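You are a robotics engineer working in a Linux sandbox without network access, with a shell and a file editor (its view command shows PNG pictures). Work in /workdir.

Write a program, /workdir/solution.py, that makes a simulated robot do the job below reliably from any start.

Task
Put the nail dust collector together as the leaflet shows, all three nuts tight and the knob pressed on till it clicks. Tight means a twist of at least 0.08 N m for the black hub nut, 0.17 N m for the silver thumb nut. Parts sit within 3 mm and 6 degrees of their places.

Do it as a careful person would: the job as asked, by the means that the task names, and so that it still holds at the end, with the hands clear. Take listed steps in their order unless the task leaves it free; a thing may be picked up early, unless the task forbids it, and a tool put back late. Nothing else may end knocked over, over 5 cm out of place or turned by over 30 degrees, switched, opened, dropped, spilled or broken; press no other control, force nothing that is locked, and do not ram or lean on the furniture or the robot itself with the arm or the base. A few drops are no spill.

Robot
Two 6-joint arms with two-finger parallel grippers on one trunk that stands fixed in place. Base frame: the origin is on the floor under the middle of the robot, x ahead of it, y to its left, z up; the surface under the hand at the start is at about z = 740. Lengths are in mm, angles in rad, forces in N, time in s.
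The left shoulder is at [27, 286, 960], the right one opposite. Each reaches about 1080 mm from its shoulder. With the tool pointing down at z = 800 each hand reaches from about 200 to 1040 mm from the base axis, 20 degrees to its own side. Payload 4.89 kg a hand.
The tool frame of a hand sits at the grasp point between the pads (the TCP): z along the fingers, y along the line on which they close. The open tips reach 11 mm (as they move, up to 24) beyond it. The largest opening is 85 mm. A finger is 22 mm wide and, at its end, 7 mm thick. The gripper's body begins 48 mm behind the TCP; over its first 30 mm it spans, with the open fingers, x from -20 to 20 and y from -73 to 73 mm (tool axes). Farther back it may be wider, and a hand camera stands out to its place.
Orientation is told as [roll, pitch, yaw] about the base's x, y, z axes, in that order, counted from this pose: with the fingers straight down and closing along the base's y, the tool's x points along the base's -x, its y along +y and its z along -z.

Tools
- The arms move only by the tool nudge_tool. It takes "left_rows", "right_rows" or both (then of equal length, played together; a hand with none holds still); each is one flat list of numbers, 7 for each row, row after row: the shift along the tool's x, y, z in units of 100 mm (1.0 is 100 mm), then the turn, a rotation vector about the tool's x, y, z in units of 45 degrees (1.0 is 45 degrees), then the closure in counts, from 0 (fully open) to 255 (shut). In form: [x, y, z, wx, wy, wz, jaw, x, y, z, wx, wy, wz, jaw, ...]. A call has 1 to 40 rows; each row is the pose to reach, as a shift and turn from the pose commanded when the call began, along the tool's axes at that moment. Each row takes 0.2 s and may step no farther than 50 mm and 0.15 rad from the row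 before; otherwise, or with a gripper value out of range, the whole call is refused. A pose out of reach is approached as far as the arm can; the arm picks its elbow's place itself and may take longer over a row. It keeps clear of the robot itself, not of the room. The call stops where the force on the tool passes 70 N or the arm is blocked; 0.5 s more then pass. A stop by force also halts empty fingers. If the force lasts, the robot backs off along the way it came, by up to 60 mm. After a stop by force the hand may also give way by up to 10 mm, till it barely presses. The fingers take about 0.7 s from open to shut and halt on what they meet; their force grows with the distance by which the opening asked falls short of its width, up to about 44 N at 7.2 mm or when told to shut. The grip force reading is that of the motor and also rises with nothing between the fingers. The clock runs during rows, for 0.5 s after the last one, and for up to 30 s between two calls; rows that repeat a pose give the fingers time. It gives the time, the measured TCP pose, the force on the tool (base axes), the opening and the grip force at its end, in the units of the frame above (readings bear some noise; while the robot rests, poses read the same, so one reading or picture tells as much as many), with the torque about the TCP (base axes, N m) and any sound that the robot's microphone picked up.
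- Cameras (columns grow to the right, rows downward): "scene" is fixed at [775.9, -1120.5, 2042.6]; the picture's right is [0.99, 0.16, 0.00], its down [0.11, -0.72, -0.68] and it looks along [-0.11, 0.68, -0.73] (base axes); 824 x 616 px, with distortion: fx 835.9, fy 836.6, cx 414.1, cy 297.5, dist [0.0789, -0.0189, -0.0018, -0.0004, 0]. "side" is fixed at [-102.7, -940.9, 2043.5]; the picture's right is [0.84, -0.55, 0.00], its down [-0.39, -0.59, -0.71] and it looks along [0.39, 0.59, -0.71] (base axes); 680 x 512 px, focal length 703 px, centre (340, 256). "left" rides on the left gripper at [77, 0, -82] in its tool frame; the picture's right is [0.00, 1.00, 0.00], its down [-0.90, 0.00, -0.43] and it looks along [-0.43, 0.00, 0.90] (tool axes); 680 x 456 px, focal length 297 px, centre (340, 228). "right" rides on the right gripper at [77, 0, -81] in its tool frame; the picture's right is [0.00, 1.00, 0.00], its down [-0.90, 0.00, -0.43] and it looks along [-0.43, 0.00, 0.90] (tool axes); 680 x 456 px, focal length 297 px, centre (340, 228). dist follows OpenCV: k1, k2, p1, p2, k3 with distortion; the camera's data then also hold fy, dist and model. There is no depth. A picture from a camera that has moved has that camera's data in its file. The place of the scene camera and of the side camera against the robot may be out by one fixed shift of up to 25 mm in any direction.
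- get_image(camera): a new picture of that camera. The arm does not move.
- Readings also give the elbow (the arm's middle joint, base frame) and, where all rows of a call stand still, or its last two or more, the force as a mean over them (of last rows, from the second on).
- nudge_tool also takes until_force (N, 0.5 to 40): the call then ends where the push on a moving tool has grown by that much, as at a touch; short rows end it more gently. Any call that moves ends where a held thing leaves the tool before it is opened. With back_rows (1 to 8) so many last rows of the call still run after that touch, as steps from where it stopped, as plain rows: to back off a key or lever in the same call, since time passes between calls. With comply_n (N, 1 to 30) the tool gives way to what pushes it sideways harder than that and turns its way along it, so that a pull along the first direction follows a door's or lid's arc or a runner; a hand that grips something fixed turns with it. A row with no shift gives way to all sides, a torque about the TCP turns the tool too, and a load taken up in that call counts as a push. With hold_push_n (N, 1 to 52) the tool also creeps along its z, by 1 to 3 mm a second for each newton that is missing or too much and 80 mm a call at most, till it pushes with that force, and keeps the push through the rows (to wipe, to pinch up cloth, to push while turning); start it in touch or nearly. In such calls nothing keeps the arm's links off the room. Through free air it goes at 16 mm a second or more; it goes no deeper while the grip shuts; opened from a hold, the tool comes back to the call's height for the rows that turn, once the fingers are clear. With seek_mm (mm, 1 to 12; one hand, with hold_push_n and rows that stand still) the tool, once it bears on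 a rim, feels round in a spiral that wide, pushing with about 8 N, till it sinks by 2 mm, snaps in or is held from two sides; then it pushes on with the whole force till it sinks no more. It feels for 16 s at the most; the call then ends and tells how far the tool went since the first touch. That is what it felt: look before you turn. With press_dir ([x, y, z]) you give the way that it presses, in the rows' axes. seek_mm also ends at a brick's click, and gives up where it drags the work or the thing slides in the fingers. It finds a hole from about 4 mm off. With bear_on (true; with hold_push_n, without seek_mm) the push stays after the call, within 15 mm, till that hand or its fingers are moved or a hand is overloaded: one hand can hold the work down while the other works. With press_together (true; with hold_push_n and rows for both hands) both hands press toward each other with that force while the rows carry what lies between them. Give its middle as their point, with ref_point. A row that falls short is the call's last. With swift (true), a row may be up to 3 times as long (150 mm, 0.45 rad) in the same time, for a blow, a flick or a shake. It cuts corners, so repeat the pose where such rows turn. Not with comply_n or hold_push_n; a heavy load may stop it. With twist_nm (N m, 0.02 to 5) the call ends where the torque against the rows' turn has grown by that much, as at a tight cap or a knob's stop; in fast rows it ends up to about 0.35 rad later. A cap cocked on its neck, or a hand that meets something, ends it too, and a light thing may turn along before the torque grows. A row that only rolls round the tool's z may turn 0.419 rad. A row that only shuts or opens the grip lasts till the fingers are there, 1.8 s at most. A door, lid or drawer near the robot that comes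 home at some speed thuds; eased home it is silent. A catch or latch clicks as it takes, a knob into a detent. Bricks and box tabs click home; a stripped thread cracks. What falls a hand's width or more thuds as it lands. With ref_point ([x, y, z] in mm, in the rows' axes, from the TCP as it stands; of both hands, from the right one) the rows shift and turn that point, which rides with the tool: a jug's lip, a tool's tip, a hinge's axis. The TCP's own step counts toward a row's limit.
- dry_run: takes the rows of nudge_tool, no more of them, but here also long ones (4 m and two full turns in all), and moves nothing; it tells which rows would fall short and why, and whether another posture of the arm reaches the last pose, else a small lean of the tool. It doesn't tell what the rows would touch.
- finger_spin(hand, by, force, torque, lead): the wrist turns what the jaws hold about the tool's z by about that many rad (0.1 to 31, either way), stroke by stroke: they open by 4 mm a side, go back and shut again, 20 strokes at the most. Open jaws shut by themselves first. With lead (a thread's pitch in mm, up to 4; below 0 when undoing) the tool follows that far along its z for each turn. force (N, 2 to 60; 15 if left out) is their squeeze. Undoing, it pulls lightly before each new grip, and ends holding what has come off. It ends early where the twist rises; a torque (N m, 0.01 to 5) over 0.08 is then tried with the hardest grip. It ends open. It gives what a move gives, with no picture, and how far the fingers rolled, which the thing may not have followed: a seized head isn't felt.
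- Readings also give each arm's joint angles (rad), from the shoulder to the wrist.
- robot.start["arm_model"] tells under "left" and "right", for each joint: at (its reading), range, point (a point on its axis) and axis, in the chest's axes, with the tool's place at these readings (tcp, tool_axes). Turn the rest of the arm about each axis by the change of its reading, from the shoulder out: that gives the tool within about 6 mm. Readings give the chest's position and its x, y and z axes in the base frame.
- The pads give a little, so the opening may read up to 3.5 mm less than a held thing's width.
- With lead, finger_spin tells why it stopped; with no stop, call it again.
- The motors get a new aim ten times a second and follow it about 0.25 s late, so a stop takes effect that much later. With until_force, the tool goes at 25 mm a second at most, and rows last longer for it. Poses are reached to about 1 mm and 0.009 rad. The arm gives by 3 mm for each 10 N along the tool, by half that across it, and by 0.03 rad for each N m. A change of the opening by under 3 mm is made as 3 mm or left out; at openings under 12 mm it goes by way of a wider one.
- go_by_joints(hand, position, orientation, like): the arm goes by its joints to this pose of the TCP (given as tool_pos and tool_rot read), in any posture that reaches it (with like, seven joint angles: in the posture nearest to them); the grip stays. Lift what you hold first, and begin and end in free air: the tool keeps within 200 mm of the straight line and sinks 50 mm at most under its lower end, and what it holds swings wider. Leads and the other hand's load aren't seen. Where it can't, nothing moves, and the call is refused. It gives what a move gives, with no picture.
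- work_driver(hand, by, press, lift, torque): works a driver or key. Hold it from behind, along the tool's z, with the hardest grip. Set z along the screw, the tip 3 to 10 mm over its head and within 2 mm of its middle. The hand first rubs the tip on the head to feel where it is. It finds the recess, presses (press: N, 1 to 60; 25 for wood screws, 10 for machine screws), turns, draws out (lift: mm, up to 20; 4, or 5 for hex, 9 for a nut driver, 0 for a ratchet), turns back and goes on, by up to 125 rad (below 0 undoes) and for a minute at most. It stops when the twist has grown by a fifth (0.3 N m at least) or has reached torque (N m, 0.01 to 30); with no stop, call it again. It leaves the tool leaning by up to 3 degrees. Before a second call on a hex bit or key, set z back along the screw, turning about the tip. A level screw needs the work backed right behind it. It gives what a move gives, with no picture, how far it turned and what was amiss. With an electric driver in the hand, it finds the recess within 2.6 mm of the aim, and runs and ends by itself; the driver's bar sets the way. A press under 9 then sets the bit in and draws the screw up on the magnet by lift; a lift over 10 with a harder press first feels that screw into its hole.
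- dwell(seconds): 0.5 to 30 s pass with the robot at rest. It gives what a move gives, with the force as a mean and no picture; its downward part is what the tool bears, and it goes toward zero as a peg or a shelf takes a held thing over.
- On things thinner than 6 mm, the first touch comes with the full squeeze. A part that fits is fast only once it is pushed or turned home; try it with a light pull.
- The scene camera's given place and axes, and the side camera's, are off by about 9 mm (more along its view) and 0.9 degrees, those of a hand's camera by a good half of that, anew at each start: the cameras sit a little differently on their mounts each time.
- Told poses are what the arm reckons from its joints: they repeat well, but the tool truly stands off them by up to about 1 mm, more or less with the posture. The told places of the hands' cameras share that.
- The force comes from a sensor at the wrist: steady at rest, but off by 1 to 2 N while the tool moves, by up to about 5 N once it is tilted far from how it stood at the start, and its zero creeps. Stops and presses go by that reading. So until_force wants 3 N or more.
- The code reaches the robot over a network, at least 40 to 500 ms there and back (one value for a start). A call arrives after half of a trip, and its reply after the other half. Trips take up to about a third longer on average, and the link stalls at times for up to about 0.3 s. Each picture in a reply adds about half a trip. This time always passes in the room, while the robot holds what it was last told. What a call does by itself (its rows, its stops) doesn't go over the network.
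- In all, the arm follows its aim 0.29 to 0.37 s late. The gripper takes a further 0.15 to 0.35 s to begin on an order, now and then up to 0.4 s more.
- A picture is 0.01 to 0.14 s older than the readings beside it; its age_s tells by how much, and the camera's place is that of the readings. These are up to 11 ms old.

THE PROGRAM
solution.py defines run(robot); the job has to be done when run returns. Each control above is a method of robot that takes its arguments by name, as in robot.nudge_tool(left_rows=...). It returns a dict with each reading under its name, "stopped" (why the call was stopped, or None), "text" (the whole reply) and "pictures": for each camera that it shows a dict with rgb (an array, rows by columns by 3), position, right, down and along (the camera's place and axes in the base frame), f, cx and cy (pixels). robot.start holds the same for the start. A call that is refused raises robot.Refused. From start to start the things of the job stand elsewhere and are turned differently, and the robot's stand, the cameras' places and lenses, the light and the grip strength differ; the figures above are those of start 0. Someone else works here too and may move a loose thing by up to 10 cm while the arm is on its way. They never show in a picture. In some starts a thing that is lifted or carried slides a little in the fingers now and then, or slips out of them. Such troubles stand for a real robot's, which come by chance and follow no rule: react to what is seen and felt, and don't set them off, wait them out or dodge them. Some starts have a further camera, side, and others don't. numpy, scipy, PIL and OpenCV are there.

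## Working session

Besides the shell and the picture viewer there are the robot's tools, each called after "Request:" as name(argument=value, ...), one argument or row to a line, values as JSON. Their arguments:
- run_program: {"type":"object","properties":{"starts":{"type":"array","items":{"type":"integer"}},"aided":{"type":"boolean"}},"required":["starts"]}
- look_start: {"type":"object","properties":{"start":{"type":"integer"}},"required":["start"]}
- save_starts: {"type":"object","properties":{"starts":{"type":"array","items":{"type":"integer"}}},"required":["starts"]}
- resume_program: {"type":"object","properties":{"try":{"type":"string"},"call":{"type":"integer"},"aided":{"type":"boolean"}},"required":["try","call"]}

Start 0 reads:
clock: 0.0
left_tool_pos: [589.1, 152.8, 1085.9]
left_tool_rot: [0.0, 0.0, 0.0]
left_ft_force: [0.0, 0.0, 0.0]
left_wrist_torque: [0.0, 0.0, 0.0]
left_finger_gap: 85.3
left_finger_force: 0.1
left_joint angles: [0.239, 0.209, 0.0, 1.484, 1.693, 1.571, 0.239]
left_elbow: [143.8, 392.0, 1375.9]
right_tool_pos: [574.4, -322.4, 1024.4]
right_tool_rot: [0.0, 0.0, 0.0]
right_ft_force: [0.0, 0.0, 0.0]
right_wrist_torque: [0.0, 0.0, 0.0]
right_finger_gap: 85.3
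right_finger_force: 0.0
right_joint angles: [-0.072, 0.075, 0.0, 1.799, 1.874, 1.571, -0.072]
right_elbow: [91.9, -415.0, 1384.0]
chest position: [0.1, 0.0, 960.1]
chest axes: [[1.0, 0.0, 0.0], [0.0, 1.0, 0.0], [0.0, 0.0, 1.0]]
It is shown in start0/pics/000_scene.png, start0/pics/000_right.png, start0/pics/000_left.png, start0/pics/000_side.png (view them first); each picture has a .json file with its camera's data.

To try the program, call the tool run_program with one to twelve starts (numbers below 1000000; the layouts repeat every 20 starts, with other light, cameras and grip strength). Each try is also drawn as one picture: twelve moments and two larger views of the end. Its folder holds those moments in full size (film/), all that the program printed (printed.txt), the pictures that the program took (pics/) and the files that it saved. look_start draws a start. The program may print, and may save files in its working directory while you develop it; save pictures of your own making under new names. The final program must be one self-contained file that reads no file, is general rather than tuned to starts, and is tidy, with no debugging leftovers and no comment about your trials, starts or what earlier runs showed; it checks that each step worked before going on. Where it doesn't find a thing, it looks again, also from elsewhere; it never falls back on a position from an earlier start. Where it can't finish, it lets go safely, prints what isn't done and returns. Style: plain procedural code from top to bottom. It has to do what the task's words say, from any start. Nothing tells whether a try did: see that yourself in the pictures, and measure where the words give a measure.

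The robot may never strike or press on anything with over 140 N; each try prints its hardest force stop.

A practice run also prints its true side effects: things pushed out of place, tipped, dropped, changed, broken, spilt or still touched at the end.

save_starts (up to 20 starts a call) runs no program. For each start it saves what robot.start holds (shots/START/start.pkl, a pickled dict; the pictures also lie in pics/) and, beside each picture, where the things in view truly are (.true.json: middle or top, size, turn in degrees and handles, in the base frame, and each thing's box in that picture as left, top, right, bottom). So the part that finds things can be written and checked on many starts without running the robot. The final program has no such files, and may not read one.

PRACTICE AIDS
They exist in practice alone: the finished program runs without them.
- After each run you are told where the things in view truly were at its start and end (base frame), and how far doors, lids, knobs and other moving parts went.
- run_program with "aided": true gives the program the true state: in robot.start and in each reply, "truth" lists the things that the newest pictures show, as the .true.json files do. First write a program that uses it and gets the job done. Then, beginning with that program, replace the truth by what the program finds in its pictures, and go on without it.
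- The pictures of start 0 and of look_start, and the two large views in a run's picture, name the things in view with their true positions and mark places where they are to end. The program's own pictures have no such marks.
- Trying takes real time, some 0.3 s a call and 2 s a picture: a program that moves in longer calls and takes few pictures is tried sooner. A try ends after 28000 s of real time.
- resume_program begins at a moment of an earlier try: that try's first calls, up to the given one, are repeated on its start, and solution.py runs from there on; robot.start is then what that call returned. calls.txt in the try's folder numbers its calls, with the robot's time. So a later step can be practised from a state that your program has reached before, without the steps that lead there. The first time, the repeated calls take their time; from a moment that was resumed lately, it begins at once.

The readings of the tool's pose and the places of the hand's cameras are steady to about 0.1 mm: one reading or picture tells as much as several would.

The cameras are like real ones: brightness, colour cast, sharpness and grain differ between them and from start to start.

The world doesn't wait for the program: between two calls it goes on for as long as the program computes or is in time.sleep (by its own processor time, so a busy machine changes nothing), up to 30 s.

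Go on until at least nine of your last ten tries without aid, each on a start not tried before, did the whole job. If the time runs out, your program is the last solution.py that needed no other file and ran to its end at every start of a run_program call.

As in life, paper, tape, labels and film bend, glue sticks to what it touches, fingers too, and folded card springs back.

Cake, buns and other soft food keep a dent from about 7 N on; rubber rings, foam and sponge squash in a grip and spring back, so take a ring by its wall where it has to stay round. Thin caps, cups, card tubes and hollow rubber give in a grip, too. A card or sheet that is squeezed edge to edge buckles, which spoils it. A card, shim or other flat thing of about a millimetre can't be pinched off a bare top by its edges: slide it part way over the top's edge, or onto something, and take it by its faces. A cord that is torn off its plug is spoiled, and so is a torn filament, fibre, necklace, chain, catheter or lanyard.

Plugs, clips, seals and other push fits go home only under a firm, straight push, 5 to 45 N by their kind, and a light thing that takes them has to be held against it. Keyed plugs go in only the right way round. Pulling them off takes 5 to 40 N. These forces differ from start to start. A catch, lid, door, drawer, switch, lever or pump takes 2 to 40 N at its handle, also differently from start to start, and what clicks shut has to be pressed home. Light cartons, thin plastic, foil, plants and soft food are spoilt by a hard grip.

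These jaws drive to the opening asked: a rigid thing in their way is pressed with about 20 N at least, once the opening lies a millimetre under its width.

```bash
cd /workdir; ls -laR . | head -60; nproc; free -g; python3 -c "import cv2, numpy, scipy; print(cv2.__version__, numpy.__version__, scipy.__version__)"; for f in start0/pics/*.json; do echo $f; cat $f; echo; done
```

```text
.:
total 16
drwxr-xr-x  4 agent agent 4096 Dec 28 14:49 .
drwxr-xr-x 22 root  root  4096 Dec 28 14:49 ..
drwxr-xr-x  2 agent agent 4096 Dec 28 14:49 pics
drwxr-xr-x  3 agent agent 4096 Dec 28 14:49 start0

./pics:
total 8
drwxr-xr-x 2 agent agent 4096 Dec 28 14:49 .
drwxr-xr-x 4 agent agent 4096 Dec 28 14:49 ..

./start0:
total 12
drwxr-xr-x 3 agent agent 4096 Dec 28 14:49 .
drwxr-xr-x 4 agent agent 4096 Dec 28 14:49 ..
drwxr-xr-x 2 agent agent 4096 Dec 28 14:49 pics

./start0/pics:
total 2036
drwxr-xr-x 2 agent agent   4096 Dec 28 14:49 .
drwxr-xr-x 3 agent agent   4096 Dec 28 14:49 ..
-rw-r--r-- 1 agent agent    193 Jan  1  1970 000_left.json
-rw-r--r-- 1 agent agent 426268 Jan  1  1970 000_left.png
-rw-r--r-- 1 agent agent    189 Jan  1  1970 000_right.json
-rw-r--r-- 1 agent agent 431770 Jan  1  1970 000_right.png
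-rw-r--r-- 1 agent agent    274 Jan  1  1970 000_scene.json
-rw-r--r-- 1 agent agent 654266 Jan  1  1970 000_scene.png
-rw-r--r-- 1 agent agent    197 Jan  1  1970 000_side.json
-rw-r--r-- 1 agent agent 536589 Jan  1  1970 000_side.png
2
               total        used        free      shared  buff/cache   available
Mem:               3           0           3           0           0           3
Swap:              0           0           0
4.12.0 2.3.5 1.16.1
start0/pics/000_left.json
{"position": [512.2, 152.6, 1167.7], "right": [0.0007, 1.0, -0.0012], "down": [0.9024, -0.0001, 0.431], "along": [0.431, -0.0014, -0.9024], "f": 297.3, "cx": 340.0, "cy": 228.0, "age_s": 0.029}
start0/pics/000_right.json
{"position": [498.2, -321.7, 1106.1], "right": [0.0004, 1.0, -0.001], "down": [0.902, 0.0, 0.4317], "along": [0.4317, -0.0012, -0.902], "f": 297.3, "cx": 340.0, "cy": 228.0, "age_s": 0.021}
start0/pics/000_scene.json
{"position": [775.9, -1120.5, 2042.6], "right": [0.9877, 0.1563, 0.0], "down": [0.1141, -0.721, -0.6835], "along": [-0.1069, 0.6751, -0.73], "f": 835.9, "cx": 414.1, "cy": 297.5, "fy": 836.6, "dist": [0.0789, -0.0189, -0.0018, -0.0004, 0], "model": "radial", "age_s": 0.099}
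start0/pics/000_side.json
{"position": [-102.7, -940.9, 2043.5], "right": [0.8355, -0.5494, 0.0], "down": [-0.3878, -0.5898, -0.7083], "along": [0.3892, 0.5918, -0.7059], "f": 703.4, "cx": 340.0, "cy": 256.0, "age_s": 0.09}
```

View /workdir/start0/pics/000_scene.png

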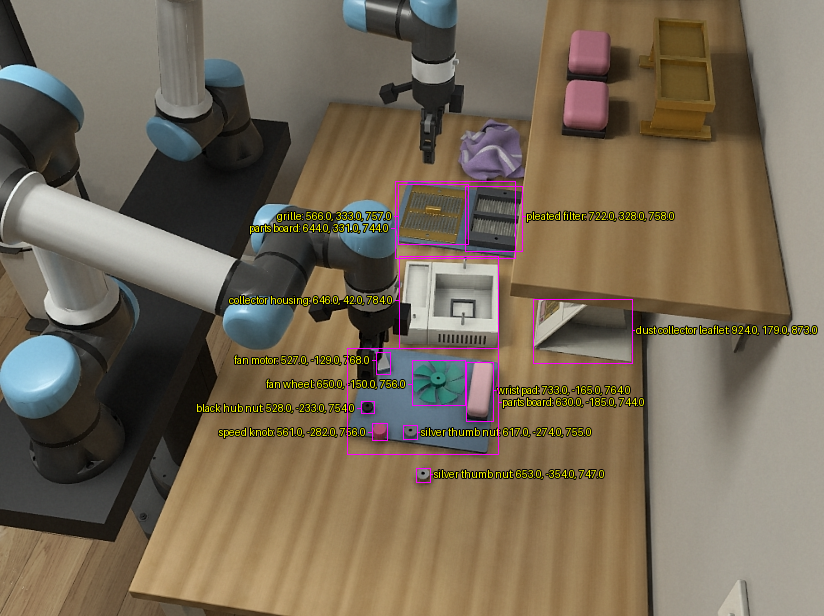

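View /workdir/start0/pics/000_right.png

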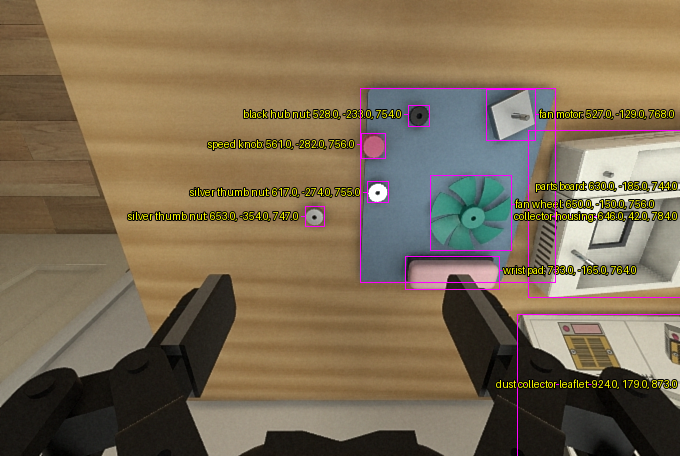

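View /workdir/start0/pics/000_left.png

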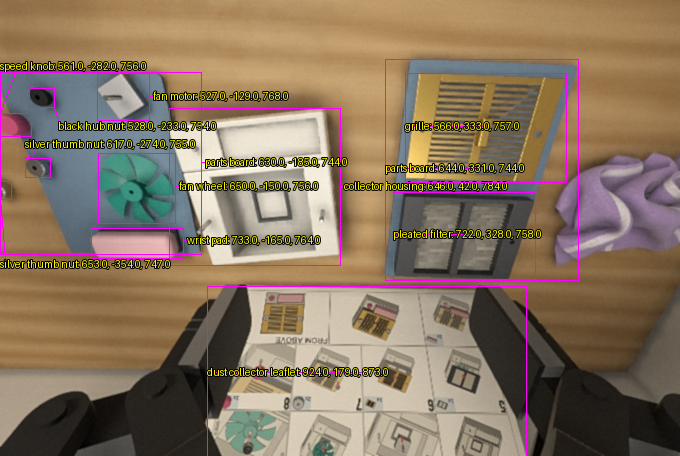

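View /workdir/start0/pics/000_side.png

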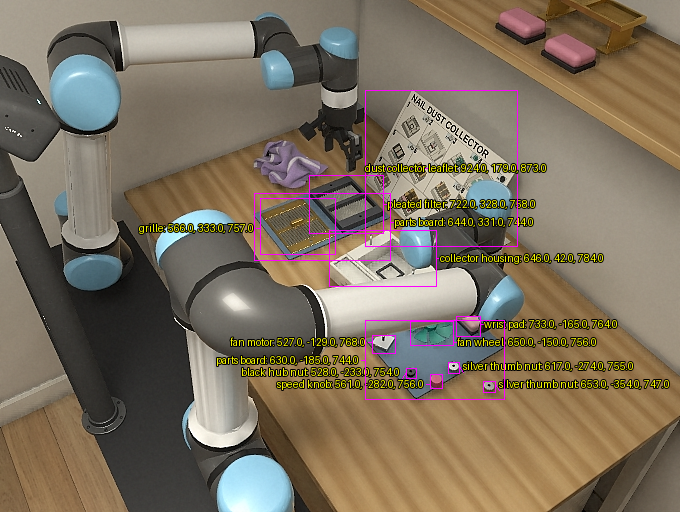

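Request:
save_starts(
  starts=[0,1,2,3,4,5,6,7,8,9,10,11,12,13,14,15,16,17,18,19],
)

```text
shots/0: start.pkl, pics/000_scene.true.json, pics/000_right.true.json, pics/000_left.true.json, pics/000_side.true.json
shots/1: start.pkl, pics/000_scene.true.json, pics/000_right.true.json, pics/000_left.true.json, pics/000_side.true.json
shots/2: start.pkl, pics/000_scene.true.json, pics/000_right.true.json, pics/000_left.true.json, pics/000_side.true.json
shots/3: start.pkl, pics/000_scene.true.json, pics/000_right.true.json, pics/000_left.true.json, pics/000_side.true.json
shots/4: start.pkl, pics/000_scene.true.json, pics/000_right.true.json, pics/000_left.true.json, pics/000_side.true.json
shots/5: start.pkl, pics/000_scene.true.json, pics/000_right.true.json, pics/000_left.true.json, pics/000_side.true.json
shots/6: start.pkl, pics/000_scene.true.json, pics/000_right.true.json, pics/000_left.true.json, pics/000_side.true.json
shots/7: start.pkl, pics/000_scene.true.json, pics/000_right.true.json, pics/000_left.true.json, pics/000_side.true.json
shots/8: start.pkl, pics/000_scene.true.json, pics/000_right.true.json, pics/000_left.true.json, pics/000_side.true.json
shots/9: start.pkl, pics/000_scene.true.json, pics/000_right.true.json, pics/000_left.true.json, pics/000_side.true.json
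shots/10: start.pkl, pics/000_scene.true.json, pics/000_right.true.json, pics/000_left.true.json, pics/000_side.true.json
shots/11: start.pkl, pics/000_scene.true.json, pics/000_right.true.json, pics/000_left.true.json, pics/000_side.true.json
shots/12: start.pkl, pics/000_scene.true.json, pics/000_right.true.json, pics/000_left.true.json, pics/000_side.true.json
shots/13: start.pkl, pics/000_scene.true.json, pics/000_right.true.json, pics/000_left.true.json, pics/000_side.true.json
shots/14: start.pkl, pics/000_scene.true.json, pics/000_right.true.json, pics/000_left.true.json, pics/000_side.true.json
shots/15: start.pkl, pics/000_scene.true.json, pics/000_right.true.json, pics/000_left.true.json, pics/000_side.true.json
shots/16: start.pkl, pics/000_scene.true.json, pics/000_right.true.json, pics/000_left.true.json, pics/000_side.true.json
shots/17: start.pkl, pics/000_scene.true.json, pics/000_right.true.json, pics/000_left.true.json, pics/000_side.true.json
shots/18: start.pkl, pics/000_scene.true.json, pics/000_right.true.json, pics/000_left.true.json, pics/000_side.true.json
shots/19: start.pkl, pics/000_scene.true.json, pics/000_right.true.json, pics/000_left.true.json, pics/000_side.true.json
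```

```bash
cd /workdir; ls -R shots/0; cat shots/0/pics/000_scene.true.json; echo; python3 -c "
import pickle
s=pickle.load(open('shots/0/start.pkl','rb'))
for k,v in s.items():
    if k=='pictures':
        for c,p in v.items(): print(c,{a:(b if a!='rgb' else b.shape) for a,b in p.items()})
    else: print(k,':',v)
"
```

```text
shots/0:
pics
start.pkl

shots/0/pics:
000_left.json
000_left.png
000_left.true.json
000_right.json
000_right.png
000_right.true.json
000_scene.json
000_scene.png
000_scene.true.json
000_side.json
000_side.png
000_side.true.json
{"time_s": 0.0, "things": [{"name": "collector housing", "centre": [646.0, 42.0, 784.0], "size": [188.0, 196.0, 88.0], "yaw": -84.0, "tilt": 0, "foot_top_z": [740.0, 828.0], "box": [399, 256, 498, 348]}, {"name": "fan motor", "centre": [527.0, -129.0, 768.0], "size": [40.0, 40.0, 41.0], "yaw": -153.0, "tilt": 0, "foot_top_z": [748.0, 789.0], "box": [376, 352, 390, 374]}, {"name": "fan wheel", "centre": [650.0, -150.0, 756.0], "size": [103.0, 104.0, 16.0], "yaw": -90.0, "tilt": 0, "foot_top_z": [748.0, 764.0], "box": [412, 360, 465, 405]}, {"name": "pleated filter", "centre": [722.0, 328.0, 758.0], "size": [184.0, 134.0, 20.0], "yaw": -92.0, "tilt": 0, "foot_top_z": [748.0, 768.0], "box": [465, 186, 522, 251]}, {"name": "grille", "centre": [566.0, 333.0, 757.0], "size": [184.0, 134.0, 18.0], "yaw": -92.0, "tilt": 0, "foot_top_z": [748.0, 766.0], "box": [398, 184, 468, 244]}, {"name": "wrist pad", "centre": [733.0, -165.0, 764.0], "size": [119.0, 39.0, 33.0], "yaw": -90.0, "tilt": 0, "foot_top_z": [748.0, 781.0], "box": [466, 362, 493, 421]}, {"name": "black hub nut", "centre": [528.0, -233.0, 754.0], "size": [22.0, 22.0, 13.0], "yaw": 29.0, "tilt": 0, "foot_top_z": [748.0, 761.0], "box": [361, 401, 374, 413]}, {"name":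 "silver thumb nut", "centre": [617.0, -274.0, 755.0], "size": [25.0, 25.0, 14.0], "yaw": 148.0, "tilt": 0, "foot_top_z": [748.0, 762.0], "box": [403, 425, 417, 439]}, {"name": "silver thumb nut", "centre": [653.0, -354.0, 747.0], "size": [25.0, 25.0, 14.0], "yaw": 109.0, "tilt": 0, "foot_top_z": [740.0, 754.0], "box": [416, 468, 430, 482]}, {"name": "speed knob", "centre": [561.0, -282.0, 756.0], "size": [26.0, 26.0, 17.0], "yaw": -86.0, "tilt": 0, "foot_top_z": [748.0, 765.0], "box": [372, 423, 387, 440]}, {"name": "parts board", "centre": [630.0, -185.0, 744.0], "size": [210.0, 260.0, 8.0], "yaw": -90.0, "tilt": 0, "foot_top_z": [740.0, 748.0], "box": [347, 348, 498, 454]}, {"name": "parts board", "centre": [644.0, 331.0, 744.0], "size": [210.0, 320.0, 8.0], "yaw": -92.0, "tilt": 0, "foot_top_z": [740.0, 748.0], "box": [395, 181, 515, 258]}, {"name": "dust collector leaflet", "centre": [924.0, 179.0, 873.0], "size": [420.0, 193.0, 265.0], "yaw": -91.0, "tilt": 0, "foot_top_z": [740.0, 1005.0], "box": [533, 299, 632, 363]}]}
stopped : None
text : clock: 0.0
left_tool_pos: [589.1, 152.8, 1085.9]
left_tool_rot: [0.0, 0.0, 0.0]
left_ft_force: [0.0, 0.0, 0.0]
left_wrist_torque: [0.0, 0.0, 0.0]
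left_finger_gap: 85.3
left_finger_force: 0.1
left_joint angles: [0.239, 0.209, 0.0, 1.484, 1.693, 1.571, 0.239]
left_elbow: [143.8, 392.0, 1375.9]
right_tool_pos: [574.4, -322.4, 1024.4]
right_tool_rot: [0.0, 0.0, 0.0]
right_ft_force: [0.0, 0.0, 0.0]
right_wrist_torque: [0.0, 0.0, 0.0]
right_finger_gap: 85.3
right_finger_force: 0.0
right_joint angles: [-0.072, 0.075, 0.0, 1.799, 1.874, 1.571, -0.072]
right_elbow: [91.9, -415.0, 1384.0]
chest position: [0.1, 0.0, 960.1]
chest axes: [[1.0, 0.0, 0.0], [0.0, 1.0, 0.0], [0.0, 0.0, 1.0]]
clock : 0.0
left_tool_pos : [589.1, 152.8, 1085.9]
left_tool_rot : [0.0, 0.0, 0.0]
left_ft_force : [0.0, 0.0, 0.0]
left_wrist_torque : [0.0, 0.0, 0.0]
left_finger_gap : 85.3
left_finger_force : 0.1
left_joint angles : [0.239, 0.209, 0.0, 1.484, 1.693, 1.571, 0.239]
left_elbow : [143.8, 392.0, 1375.9]
right_tool_pos : [574.4, -322.4, 1024.4]
right_tool_rot : [0.0, 0.0, 0.0]
right_ft_force : [0.0, 0.0, 0.0]
right_wrist_torque : [0.0, 0.0, 0.0]
right_finger_gap : 85.3
right_finger_force : 0.0
right_joint angles : [-0.072, 0.075, 0.0, 1.799, 1.874, 1.571, -0.072]
right_elbow : [91.9, -415.0, 1384.0]
chest position : [0.1, 0.0, 960.1]
chest axes : [[1.0, 0.0, 0.0], [0.0, 1.0, 0.0], [0.0, 0.0, 1.0]]
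scene {'position': array([  775.9, -1120.5,  2042.6]), 'right': array([0.9877, 0.1563, 0.    ]), 'down': array([ 0.1141, -0.721 , -0.6835]), 'along': array([-0.1069,  0.6751, -0.73  ]), 'f': 835.9, 'cx': 414.1, 'cy': 297.5, 'fy': 836.6, 'dist': array([ 0.0789, -0.0189, -0.0018, -0.0004,  0.    ]), 'model': 'radial', 'age_s': 0.099, 'rgb': (616, 824, 3)}
right {'position': array([ 498.2, -321.7, 1106.1]), 'right': array([ 4.e-04,  1.e+00, -1.e-03]), 'down': array([0.902 , 0.    , 0.4317]), 'along': array([ 0.4317, -0.0012, -0.902 ]), 'f': 297.3, 'cx': 340.0, 'cy': 228.0, 'age_s': 0.021, 'rgb': (456, 680, 3)}
left {'position': array([ 512.2,  152.6, 1167.7]), 'right': array([ 7.0e-04,  1.0e+00, -1.2e-03]), 'down': array([ 9.024e-01, -1.000e-04,  4.310e-01]), 'along': array([ 0.431 , -0.0014, -0.9024]), 'f': 297.3, 'cx': 340.0, 'cy': 228.0, 'age_s': 0.029, 'rgb': (456, 680, 3)}
side {'position': array([-102.7, -940.9, 2043.5]), 'right': array([ 0.8355, -0.5494,  0.    ]), 'down': array([-0.3878, -0.5898, -0.7083]), 'along': array([ 0.3892,  0.5918, -0.7059]), 'f': 703.4, 'cx': 340.0, 'cy': 256.0, 'age_s': 0.09, 'rgb': (512, 680, 3)}
arm_model : {'left': {'at': [0.23946, 0.20892, 0.0, 1.4837, 1.69262, 1.57045, 0.23963], 'range': [[-2.96706, 2.96706], [-1.65806, 1.95477], [0.0, 0.0], [0.03491, 2.86234], [-1.15192, 4.76475], [-2.96706, 2.96706], [-3.05433, 3.05433]], 'point': [[60.0, 420.0, 0.0], [27.3, 285.9, 0.0], [27.3, 285.9, 0.0], [144.0, 392.3, 415.8], [522.0, 300.0, 368.2], [491.8, 176.6, 368.2], [589.0, 152.9, 268.2]], 'axis': [[0.0, 0.0, -1.0], [0.2372, 0.9715, 0.0], [0.0, 0.0, 0.0], [0.2372, 0.9715, 0.0], [-0.2372, -0.9715, 0.0], [0.9715, -0.2372, 0.0001], [0.0, 0.0003, 1.0]], 'slides': [False, False, False, False, False, False, False], 'tcp': [589.0, 152.8, 126.1],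 'tool_axes': [[-1.0, -0.0002, 0.0], [-0.0002, 1.0, -0.0003], [0.0, -0.0003, -1.0]]}, 'right': {'at': [-0.07086, 0.07557, 0.0, 1.79909, 1.87501, 1.57097, -0.07103], 'range': [[-2.96706, 2.96706], [-1.65806, 1.95477], [0.0, 0.0], [0.03491, 2.86234], [-1.15192, 4.76475], [-2.96706, 2.96706], [-3.05433, 3.05433]], 'point': [[60.0, -420.0, 0.0], [69.8, -282.3, 0.0], [69.8, -282.3, 0.0], [92.5, -415.3, 423.8], [465.6, -441.8, 306.5], [474.6, -315.1, 306.5], [574.4, -322.2, 206.5]], 'axis': [[0.0, 0.0, 1.0], [0.0709, 0.9975, 0.0], [0.0, 0.0, 0.0], [0.0709, 0.9975, 0.0], [-0.0709, -0.9975, 0.0], [-0.9975, 0.0709, -0.0004], [0.0003, -0.0002, -1.0]], 'slides': [False, False, False, False, False, False, False], 'tcp': [574.4, -322.3, 64.5], 'tool_axes': [[-1.0, -0.0001, -0.0003], [-0.0001, 1.0, -0.0002], [0.0003, -0.0002, -1.0]]}}
```

```bash
cd /workdir; mkdir -p dev; cat > dev/summ.py <<'E'
import json,glob,pickle,numpy as np
for s in range(20):
    things={}
    for c in ['scene','left','right','side']:
        try: t=json.load(open(f'shots/{s}/pics/000_{c}.true.json'))['things']
        except Exception as e: print('no',c); continue
        for x in t: things[(x['name'],tuple(x['centre']))]=x
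    st=pickle.load(open(f'shots/{s}/start.pkl','rb'))
    print('START',s,st['left_tool_pos'],st['right_tool_pos'],st['chest position'], list(st['pictures']), st['pictures']['left']['f'],st['pictures']['right']['f'])
    for k,x in sorted(things.items()): print('   ',x['name'],x['centre'],x['size'],x['yaw'],x['tilt'],x['foot_top_z'])
E
python3 dev/summ.py
```

```text
START 0 [589.1, 152.8, 1085.9] [574.4, -322.4, 1024.4] [0.1, 0.0, 960.1] ['scene', 'right', 'left', 'side'] 297.3 297.3
    black hub nut [528.0, -233.0, 754.0] [22.0, 22.0, 13.0] 29.0 0 [748.0, 761.0]
    collector housing [646.0, 42.0, 784.0] [188.0, 196.0, 88.0] -84.0 0 [740.0, 828.0]
    dust collector leaflet [924.0, 179.0, 873.0] [420.0, 193.0, 265.0] -91.0 0 [740.0, 1005.0]
    fan motor [527.0, -129.0, 768.0] [40.0, 40.0, 41.0] -153.0 0 [748.0, 789.0]
    fan wheel [650.0, -150.0, 756.0] [103.0, 104.0, 16.0] -90.0 0 [748.0, 764.0]
    grille [566.0, 333.0, 757.0] [184.0, 134.0, 18.0] -92.0 0 [748.0, 766.0]
    parts board [630.0, -185.0, 744.0] [210.0, 260.0, 8.0] -90.0 0 [740.0, 748.0]
    parts board [644.0, 331.0, 744.0] [210.0, 320.0, 8.0] -92.0 0 [740.0, 748.0]
    pleated filter [722.0, 328.0, 758.0] [184.0, 134.0, 20.0] -92.0 0 [748.0, 768.0]
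    silver thumb nut [617.0, -274.0, 755.0] [25.0, 25.0, 14.0] 148.0 0 [748.0, 762.0]
    silver thumb nut [653.0, -354.0, 747.0] [25.0, 25.0, 14.0] 109.0 0 [740.0, 754.0]
    speed knob [561.0, -282.0, 756.0] [26.0, 26.0, 17.0] -86.0 0 [748.0, 765.0]
    wrist pad [733.0, -165.0, 764.0] [119.0, 39.0, 33.0] -90.0 0 [748.0, 781.0]
START 1 [513.5, 224.8, 1033.4] [554.8, -332.8, 1059.9] [-0.1, -0.2, 960.0] ['scene', 'right', 'left', 'side'] 297.3 297.3
    black hub nut [660.0, -170.0, 754.0] [22.0, 22.0, 13.0] 80.0 0 [748.0, 761.0]
    collector housing [726.0, 46.0, 784.0] [188.0, 196.0, 88.0] -88.0 0 [740.0, 828.0]
    fan motor [645.0, -123.0, 768.0] [40.0, 40.0, 41.0] -90.0 0 [748.0, 789.0]
    fan wheel [750.0, -150.0, 756.0] [103.0, 104.0, 16.0] -90.0 0 [748.0, 764.0]
    grille [625.0, 328.0, 757.0] [184.0, 134.0, 18.0] -30.0 0 [748.0, 766.0]
    parts board [730.0, -185.0, 744.0] [210.0, 260.0, 8.0] -90.0 0 [740.0, 748.0]
    parts board [759.0, 298.0, 744.0] [210.0, 320.0, 8.0] -90.0 0 [740.0, 748.0]
    pleated filter [840.0, 360.0, 758.0] [184.0, 134.0, 20.0] -96.0 0 [748.0, 768.0]
    silver thumb nut [700.0, -266.0, 755.0] [25.0, 25.0, 14.0] 75.0 0 [748.0, 762.0]
    silver thumb nut [748.0, -347.0, 747.0] [25.0, 25.0, 14.0] -94.0 0 [740.0, 754.0]
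    speed knob [643.0, -303.0, 748.0] [26.0, 26.0, 17.0] 42.0 0 [740.0, 757.0]
    wrist pad [833.0, -165.0, 764.0] [119.0, 39.0, 33.0] -90.0 0 [748.0, 781.0]
START 2 [530.3, 182.2, 1089.2] [529.7, -183.3, 999.8] [-0.0, 0.0, 960.0] ['scene', 'right', 'left', 'side'] 297.3 297.3
    black hub nut [612.0, -124.0, 754.0] [22.0, 22.0, 13.0] -29.0 0 [748.0, 761.0]
    collector housing [654.0, 105.0, 784.0] [188.0, 196.0, 88.0] 163.0 0 [740.0, 828.0]
    fan motor [595.0, -73.0, 768.0] [40.0, 40.0, 41.0] -90.0 0 [748.0, 789.0]
    fan wheel [700.0, -100.0, 756.0] [103.0, 104.0, 16.0] -90.0 0 [748.0, 764.0]
    grille [632.0, 345.0, 757.0] [184.0, 134.0, 18.0] -90.0 0 [748.0, 766.0]
    parts board [680.0, -135.0, 744.0] [210.0, 260.0, 8.0] -90.0 0 [740.0, 748.0]
    parts board [710.0, 345.0, 744.0] [210.0, 320.0, 8.0] -90.0 0 [740.0, 748.0]
    pleated filter [788.0, 345.0, 758.0] [184.0, 134.0, 20.0] -90.0 0 [748.0, 768.0]
    silver thumb nut [671.0, -188.0, 755.0] [25.0, 25.0, 14.0] 48.0 0 [748.0, 762.0]
    silver thumb nut [711.0, -303.0, 747.0] [25.0, 25.0, 14.0] 159.0 0 [740.0, 754.0]
    speed knob [582.0, -186.0, 756.0] [26.0, 26.0, 17.0] -166.0 0 [748.0, 765.0]
    wrist pad [783.0, -115.0, 764.0] [119.0, 39.0, 33.0] -90.0 0 [748.0, 781.0]
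START 3 [645.3, 152.2, 1042.1] [474.0, -298.7, 1100.6] [0.0, -0.1, 960.3] ['scene', 'right', 'left', 'side'] 297.3 297.3
    black hub nut [595.0, -240.0, 754.0] [22.0, 22.0, 13.0] 90.0 0 [748.0, 761.0]
    collector housing [670.0, -4.0, 784.0] [188.0, 196.0, 88.0] 4.0 0 [740.0, 828.0]
    dust collector leaflet [983.0, 1.0, 873.0] [420.0, 193.0, 265.0] -90.0 0 [740.0, 1005.0]
    fan motor [597.0, -184.0, 768.0] [40.0, 40.0, 41.0] 101.0 0 [748.0, 789.0]
    fan wheel [700.0, -200.0, 756.0] [103.0, 104.0, 16.0] -90.0 0 [748.0, 764.0]
    grille [623.0, 286.0, 757.0] [184.0, 134.0, 18.0] -100.0 0 [748.0, 766.0]
    parts board [680.0, -235.0, 744.0] [210.0, 260.0, 8.0] -90.0 0 [740.0, 748.0]
    parts board [709.0, 268.0, 744.0] [210.0, 320.0, 8.0] -89.0 0 [740.0, 748.0]
    pleated filter [787.0, 269.0, 758.0] [184.0, 134.0, 20.0] -89.0 0 [748.0, 768.0]
    silver thumb nut [660.0, -327.0, 755.0] [25.0, 25.0, 14.0] -141.0 0 [748.0, 762.0]
    silver thumb nut [697.0, -387.0, 747.0] [25.0, 25.0, 14.0] -138.0 0 [740.0, 754.0]
    speed knob [582.0, -285.0, 756.0] [26.0, 26.0, 17.0] 96.0 0 [748.0, 765.0]
    wrist pad [783.0, -215.0, 764.0] [119.0, 39.0, 33.0] -90.0 0 [748.0, 781.0]
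START 4 [589.2, 370.8, 1007.8] [540.6, -149.0, 1084.0] [0.0, 0.1, 960.0] ['scene', 'right', 'left', 'side'] 297.3 297.3
    black hub nut [625.0, -151.0, 754.0] [22.0, 22.0, 13.0] -158.0 0 [748.0, 761.0]
    collector housing [699.0, 156.0, 784.0] [188.0, 196.0, 88.0] -101.0 0 [740.0, 828.0]
    fan motor [617.0, -80.0, 768.0] [40.0, 40.0, 41.0] -58.0 0 [748.0, 789.0]
    fan wheel [750.0, -50.0, 756.0] [103.0, 104.0, 16.0] -90.0 0 [748.0, 764.0]
    grille [632.0, 408.0, 757.0] [184.0, 134.0, 18.0] -134.0 0 [748.0, 766.0]
    parts board [730.0, -85.0, 744.0] [210.0, 260.0, 8.0] -90.0 0 [740.0, 748.0]
    parts board [760.0, 395.0, 744.0] [210.0, 320.0, 8.0] -90.0 0 [740.0, 748.0]
    pleated filter [838.0, 395.0, 758.0] [184.0, 134.0, 20.0] -90.0 0 [748.0, 768.0]Traceback (most recent call last):
  File "/workdir/dev/summ.py", line 10, in <module>
    for k,x in sorted(things.items()): print('   ',x['name'],x['centre'],x['size'],x['yaw'],x['tilt'],x['foot_top_z'])
                                                                         ~^^^^^^^^
KeyError: 'size'
```

```bash
cd /workdir; python3 -c "
import cv2,numpy as np
for k in range(0,20,10):
    ims=[]
    for s in range(k,k+10):
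        im=cv2.imread(f'shots/{s}/pics/000_scene.png'); im=cv2.resize(im,(618,462),interpolation=cv2.INTER_AREA); cv2.putText(im,str(s),(10,30),0,1,(0,0,255),2); ims.append(im)
    ims+= [ims[0]*0]*2
    cv2.imwrite(f'dev/sc{k}.png',np.vstack([np.hstack(ims[i:i+3]) for i in range(0,12,3)]))
"
```

```text
(no output)
```

```bash
cd /workdir; cat > dev/summ.py <<'E'
import json,glob,pickle,numpy as np
for s in range(20):
    things={}
    for c in ['scene','left','right','side']:
        try: t=json.load(open(f'shots/{s}/pics/000_{c}.true.json'))['things']
        except Exception as e: print('no',c); continue
        for x in t:
            if 'size' in x: things[(x['name'],tuple(x['centre']))]=x
            elif s in(4,): print('   ??',c,x)
    st=pickle.load(open(f'shots/{s}/start.pkl','rb'))
    print('START',s,st['left_tool_pos'],st['right_tool_pos'])
    print('   '+'; '.join(f"{x['name'].split()[-1] if 'nut' not in x['name'] else x['name'].split()[1]} {int(x['centre'][0])},{int(x['centre'][1])},{int(x['foot_top_z'][0])} {int(x['yaw'])}{' TILT'+str(x['tilt']) if x['tilt'] else ''}" for k,x in sorted(things.items())))
E
python3 dev/summ.py
```

```text
START 0 [589.1, 152.8, 1085.9] [574.4, -322.4, 1024.4]
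   hub 528,-233,748 29; housing 646,42,740 -84; leaflet 924,179,740 -91; motor 527,-129,748 -153; wheel 650,-150,748 -90; grille 566,333,748 -92; board 630,-185,740 -90; board 644,331,740 -92; filter 722,328,748 -92; thumb 617,-274,748 148; thumb 653,-354,740 109; knob 561,-282,748 -86; pad 733,-165,748 -90
START 1 [513.5, 224.8, 1033.4] [554.8, -332.8, 1059.9]
   hub 660,-170,748 80; housing 726,46,740 -88; motor 645,-123,748 -90; wheel 750,-150,748 -90; grille 625,328,748 -30; board 730,-185,740 -90; board 759,298,740 -90; filter 840,360,748 -96; thumb 700,-266,748 75; thumb 748,-347,740 -94; knob 643,-303,740 42; pad 833,-165,748 -90
START 2 [530.3, 182.2, 1089.2] [529.7, -183.3, 999.8]
   hub 612,-124,748 -29; housing 654,105,740 163; motor 595,-73,748 -90; wheel 700,-100,748 -90; grille 632,345,748 -90; board 680,-135,740 -90; board 710,345,740 -90; filter 788,345,748 -90; thumb 671,-188,748 48; thumb 711,-303,740 159; knob 582,-186,748 -166; pad 783,-115,748 -90
START 3 [645.3, 152.2, 1042.1] [474.0, -298.7, 1100.6]
   hub 595,-240,748 90; housing 670,-4,740 4; leaflet 983,1,740 -90; motor 597,-184,748 101; wheel 700,-200,748 -90; grille 623,286,748 -100; board 680,-235,740 -90; board 709,268,740 -89; filter 787,269,748 -89; thumb 660,-327,748 -141; thumb 697,-387,740 -138; knob 582,-285,748 96; pad 783,-215,748 -90
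   ?? scene {'name': 'purple towel', 'centre': [768.0, 664.0, 763.0], 'corners': [[697.0, 743.0, 744.0], [719.0, 586.0, 761.0], [879.0, 607.0, 743.0], [824.0, 752.0, 771.0]], 'top_z': 808.0, 'own_corners': [[690.0, 728.0, 743.0], [762.0, 611.0, 742.0], [879.0, 607.0, 743.0], [734.0, 746.0, 751.0]], 'lies_open': 0.25, 'box': [549, 83, 644, 162]}
   ?? left {'name': 'purple towel', 'centre': [768.0, 664.0, 763.0], 'corners': [[697.0, 743.0, 744.0], [719.0, 586.0, 761.0], [879.0, 607.0, 743.0], [824.0, 752.0, 771.0]], 'top_z': 808.0, 'own_corners': [[690.0, 728.0, 743.0], [762.0, 611.0, 742.0], [879.0, 607.0, 743.0], [734.0, 746.0, 751.0]], 'lies_open': 0.25, 'box': [491, 230, 653, 330]}
   ?? right {'name': 'purple towel', 'centre': [768.0, 664.0, 763.0], 'corners': [[697.0, 743.0, 744.0], [719.0, 586.0, 761.0], [879.0, 607.0, 743.0], [824.0, 752.0, 771.0]], 'top_z': 808.0, 'own_corners': [[690.0, 728.0, 743.0], [762.0, 611.0, 742.0], [879.0, 607.0, 743.0], [734.0, 746.0, 751.0]], 'lies_open': 0.25}
   ?? side {'name': 'purple towel', 'centre': [768.0, 664.0, 763.0], 'corners': [[697.0, 743.0, 744.0], [719.0, 586.0, 761.0], [879.0, 607.0, 743.0], [824.0, 752.0, 771.0]], 'top_z': 808.0, 'own_corners': [[690.0, 728.0, 743.0], [762.0, 611.0, 742.0], [879.0, 607.0, 743.0], [734.0, 746.0, 751.0]], 'lies_open': 0.25, 'box': [238, 112, 314, 161]}
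START 4 [589.2, 370.8, 1007.8] [540.6, -149.0, 1084.0]
   hub 625,-151,748 -158; housing 699,156,740 -101; motor 617,-80,748 -58; wheel 750,-50,748 -90; grille 632,408,748 -134; board 730,-85,740 -90; board 760,395,740 -90; filter 838,395,748 -90; thumb 722,-170,748 -43; thumb 799,-168,748 11; knob 633,-205,740 66; pad 871,-75,740 -113 TILT9
START 5 [547.6, 118.8, 1071.3] [657.7, -399.0, 1032.2]
   hub 547,-304,737 -5 TILT90; housing 631,61,740 -11; motor 522,-117,748 -90; wheel 650,-150,748 -90; grille 519,325,748 -39; board 630,-185,740 -90; board 656,304,740 -91; filter 734,302,748 -91; thumb 605,-253,748 90; thumb 737,-345,740 -127; knob 615,-299,739 77 TILT26; pad 733,-165,748 -90
START 6 [557.2, 61.6, 1026.9] [613.7, -338.8, 1034.1]
   hub 620,-306,748 -135; housing 694,-40,740 -85; motor 645,-223,748 -90; wheel 732,-247,748 -177; grille 648,168,748 178; board 730,-285,740 -90; board 749,203,740 -88; filter 827,205,748 -88; thumb 705,-353,748 90; thumb 778,-357,748 57; knob 645,-353,748 90; pad 835,-224,748 -86
START 7 [541.8, 361.7, 1023.2] [653.6, -218.7, 1051.9]
   hub 597,-107,748 101; housing 737,172,740 -86; motor 577,-53,748 -57; wheel 692,-48,748 -79; grille 569,433,748 165; board 679,-86,740 -79; board 698,400,740 -87; filter 776,404,748 -87; thumb 668,-158,748 101; thumb 741,-169,748 112; knob 574,-203,748 104; pad 803,-164,748 82
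START 8 [530.4, 181.1, 1076.2] [609.5, -326.9, 1088.5]
   hub 634,-307,734 -156 TILT51; housing 645,61,740 177; motor 653,-179,748 175; wheel 751,-158,748 -89; grille 621,319,748 -81; board 731,-193,740 -89; board 760,295,740 -90; filter 841,314,748 83; thumb 707,-262,748 91; thumb 840,-273,748 137; knob 618,-243,748 -118; pad 874,-153,740 -63 TILT8
START 9 [545.1, 130.2, 1022.0] [536.1, -275.9, 1047.9]
   hub 595,-240,748 90; housing 684,-1,740 101; motor 611,-170,748 -96; wheel 700,-200,748 -90; grille 599,293,748 -115; board 680,-235,740 -90; board 708,258,740 -91; filter 786,257,748 -91; thumb 681,-291,748 96; thumb 782,-316,748 -149; knob 602,-324,748 76; pad 783,-215,748 -90
START 10 [595.6, 175.0, 1002.4] [661.4, -233.6, 1050.0]
   hub 567,-213,748 57; housing 652,67,740 -91; leaflet 985,119,740 -89; motor 595,-123,748 -90; wheel 700,-150,748 -90; grille 599,324,748 116; board 680,-185,740 -90; board 710,295,740 -90; filter 788,295,748 -90; thumb 655,-253,748 90; thumb 753,-242,748 -120; knob 616,-171,748 -88; pad 823,-120,740 62 TILT8
START 11 [545.1, 130.2, 1064.3] [658.8, -392.9, 1088.3]
   hub 614,-303,737 -6 TILT90; housing 599,38,740 -94; motor 545,-123,748 -90; wheel 650,-150,748 -90; grille 517,298,748 88; board 630,-185,740 -90; board 652,276,740 -89; filter 730,277,748 -89; thumb 600,-243,748 44; thumb 693,-272,748 43; knob 536,-186,748 -91; pad 733,-165,748 -90
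START 12 [586.5, 202.4, 1084.8] [671.3, -402.9, 1031.6]
   hub 648,-208,748 166; housing 691,55,740 107; motor 645,-123,748 -90; wheel 750,-150,748 -90; grille 672,341,748 89; board 730,-185,740 -90; board 756,323,740 -89; filter 861,381,748 177; thumb 703,-229,748 90; thumb 778,-337,740 -80; knob 645,-253,748 90; pad 833,-165,748 -90
START 13 [637.7, 222.8, 1044.8] [624.6, -291.0, 1059.5]
   hub 533,-177,748 124; housing 539,51,740 86; leaflet 931,55,740 -91; motor 545,-123,748 -90; wheel 650,-150,748 -90; grille 568,301,748 -85; board 630,-185,740 -90; board 645,308,740 -85; filter 723,314,748 -85; thumb 605,-253,748 90; thumb 699,-279,748 171; knob 529,-286,748 -151; pad 733,-165,748 -90
START 14 [586.8, 221.4, 1026.8] [536.3, -161.9, 1081.5]
   hub 545,-140,748 90; housing 599,96,740 -86; leaflet 930,105,740 -90; motor 545,-73,748 -90; wheel 650,-100,748 -90; grille 535,445,748 8; board 630,-135,740 -90; board 658,363,740 -90; filter 736,363,748 -90; thumb 616,-217,748 -18; thumb 720,-229,748 -161; knob 545,-203,748 90; pad 733,-115,748 -90
START 15 [542.2, 142.9, 1097.8] [643.0, -426.1, 1080.1]
   hub 552,-302,740 -76; housing 647,47,740 -81; motor 545,-123,748 -90; wheel 650,-150,748 -90; grille 520,322,748 -60; board 630,-185,740 -90; board 660,295,740 -90; filter 738,295,748 -90; thumb 605,-253,748 90; thumb 654,-332,740 -135; knob 543,-184,748 24; pad 765,-144,740 -103 TILT14
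START 16 [551.9, 242.0, 1037.4] [541.0, -144.7, 1001.0]
   hub 545,-90,748 90; housing 648,151,740 81; leaflet 938,171,740 -90; motor 545,-23,748 -90; wheel 650,-50,748 -90; grille 516,447,748 -89; board 630,-85,740 -90; board 660,395,740 -90; filter 738,395,748 -90; thumb 618,-137,748 -85; thumb 691,-206,740 167; knob 623,-186,748 -64; pad 754,-90,748 70
START 17 [508.3, 236.6, 1061.7] [551.2, -302.2, 1051.1]
   hub 528,-303,740 -169; housing 618,73,740 -88; motor 539,-132,748 0; wheel 639,-112,748 10; grille 524,291,748 90; board 630,-185,740 -90; board 654,299,740 -93; filter 713,305,748 63; thumb 574,-253,748 15; thumb 743,-253,748 -171; knob 544,-194,748 -83; pad 775,-154,740 92 TILT14
START 18 [612.7, 107.8, 1020.2] [695.0, -344.8, 1006.3]
   hub 615,-286,748 128; housing 734,-2,740 -81; leaflet 981,-72,740 -91; motor 645,-173,748 -90; wheel 750,-200,748 -90; grille 627,300,748 -78; board 730,-235,740 -90; board 752,294,740 -91; filter 830,293,748 -91; thumb 722,-325,748 68; thumb 743,-384,740 -129; knob 626,-350,738 118 TILT23; pad 833,-215,748 -90
START 19 [602.2, 229.6, 1000.4] [661.8, -411.3, 1013.7]
   hub 595,-240,748 90; housing 627,-5,740 99; motor 595,-173,748 -90; wheel 700,-200,748 -90; grille 616,279,748 97; board 680,-235,740 -90; board 698,246,740 -91; filter 776,245,748 -91; thumb 655,-303,748 90; thumb 762,-325,748 109; knob 574,-349,739 169 TILT26; pad 783,-215,748 -90
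```

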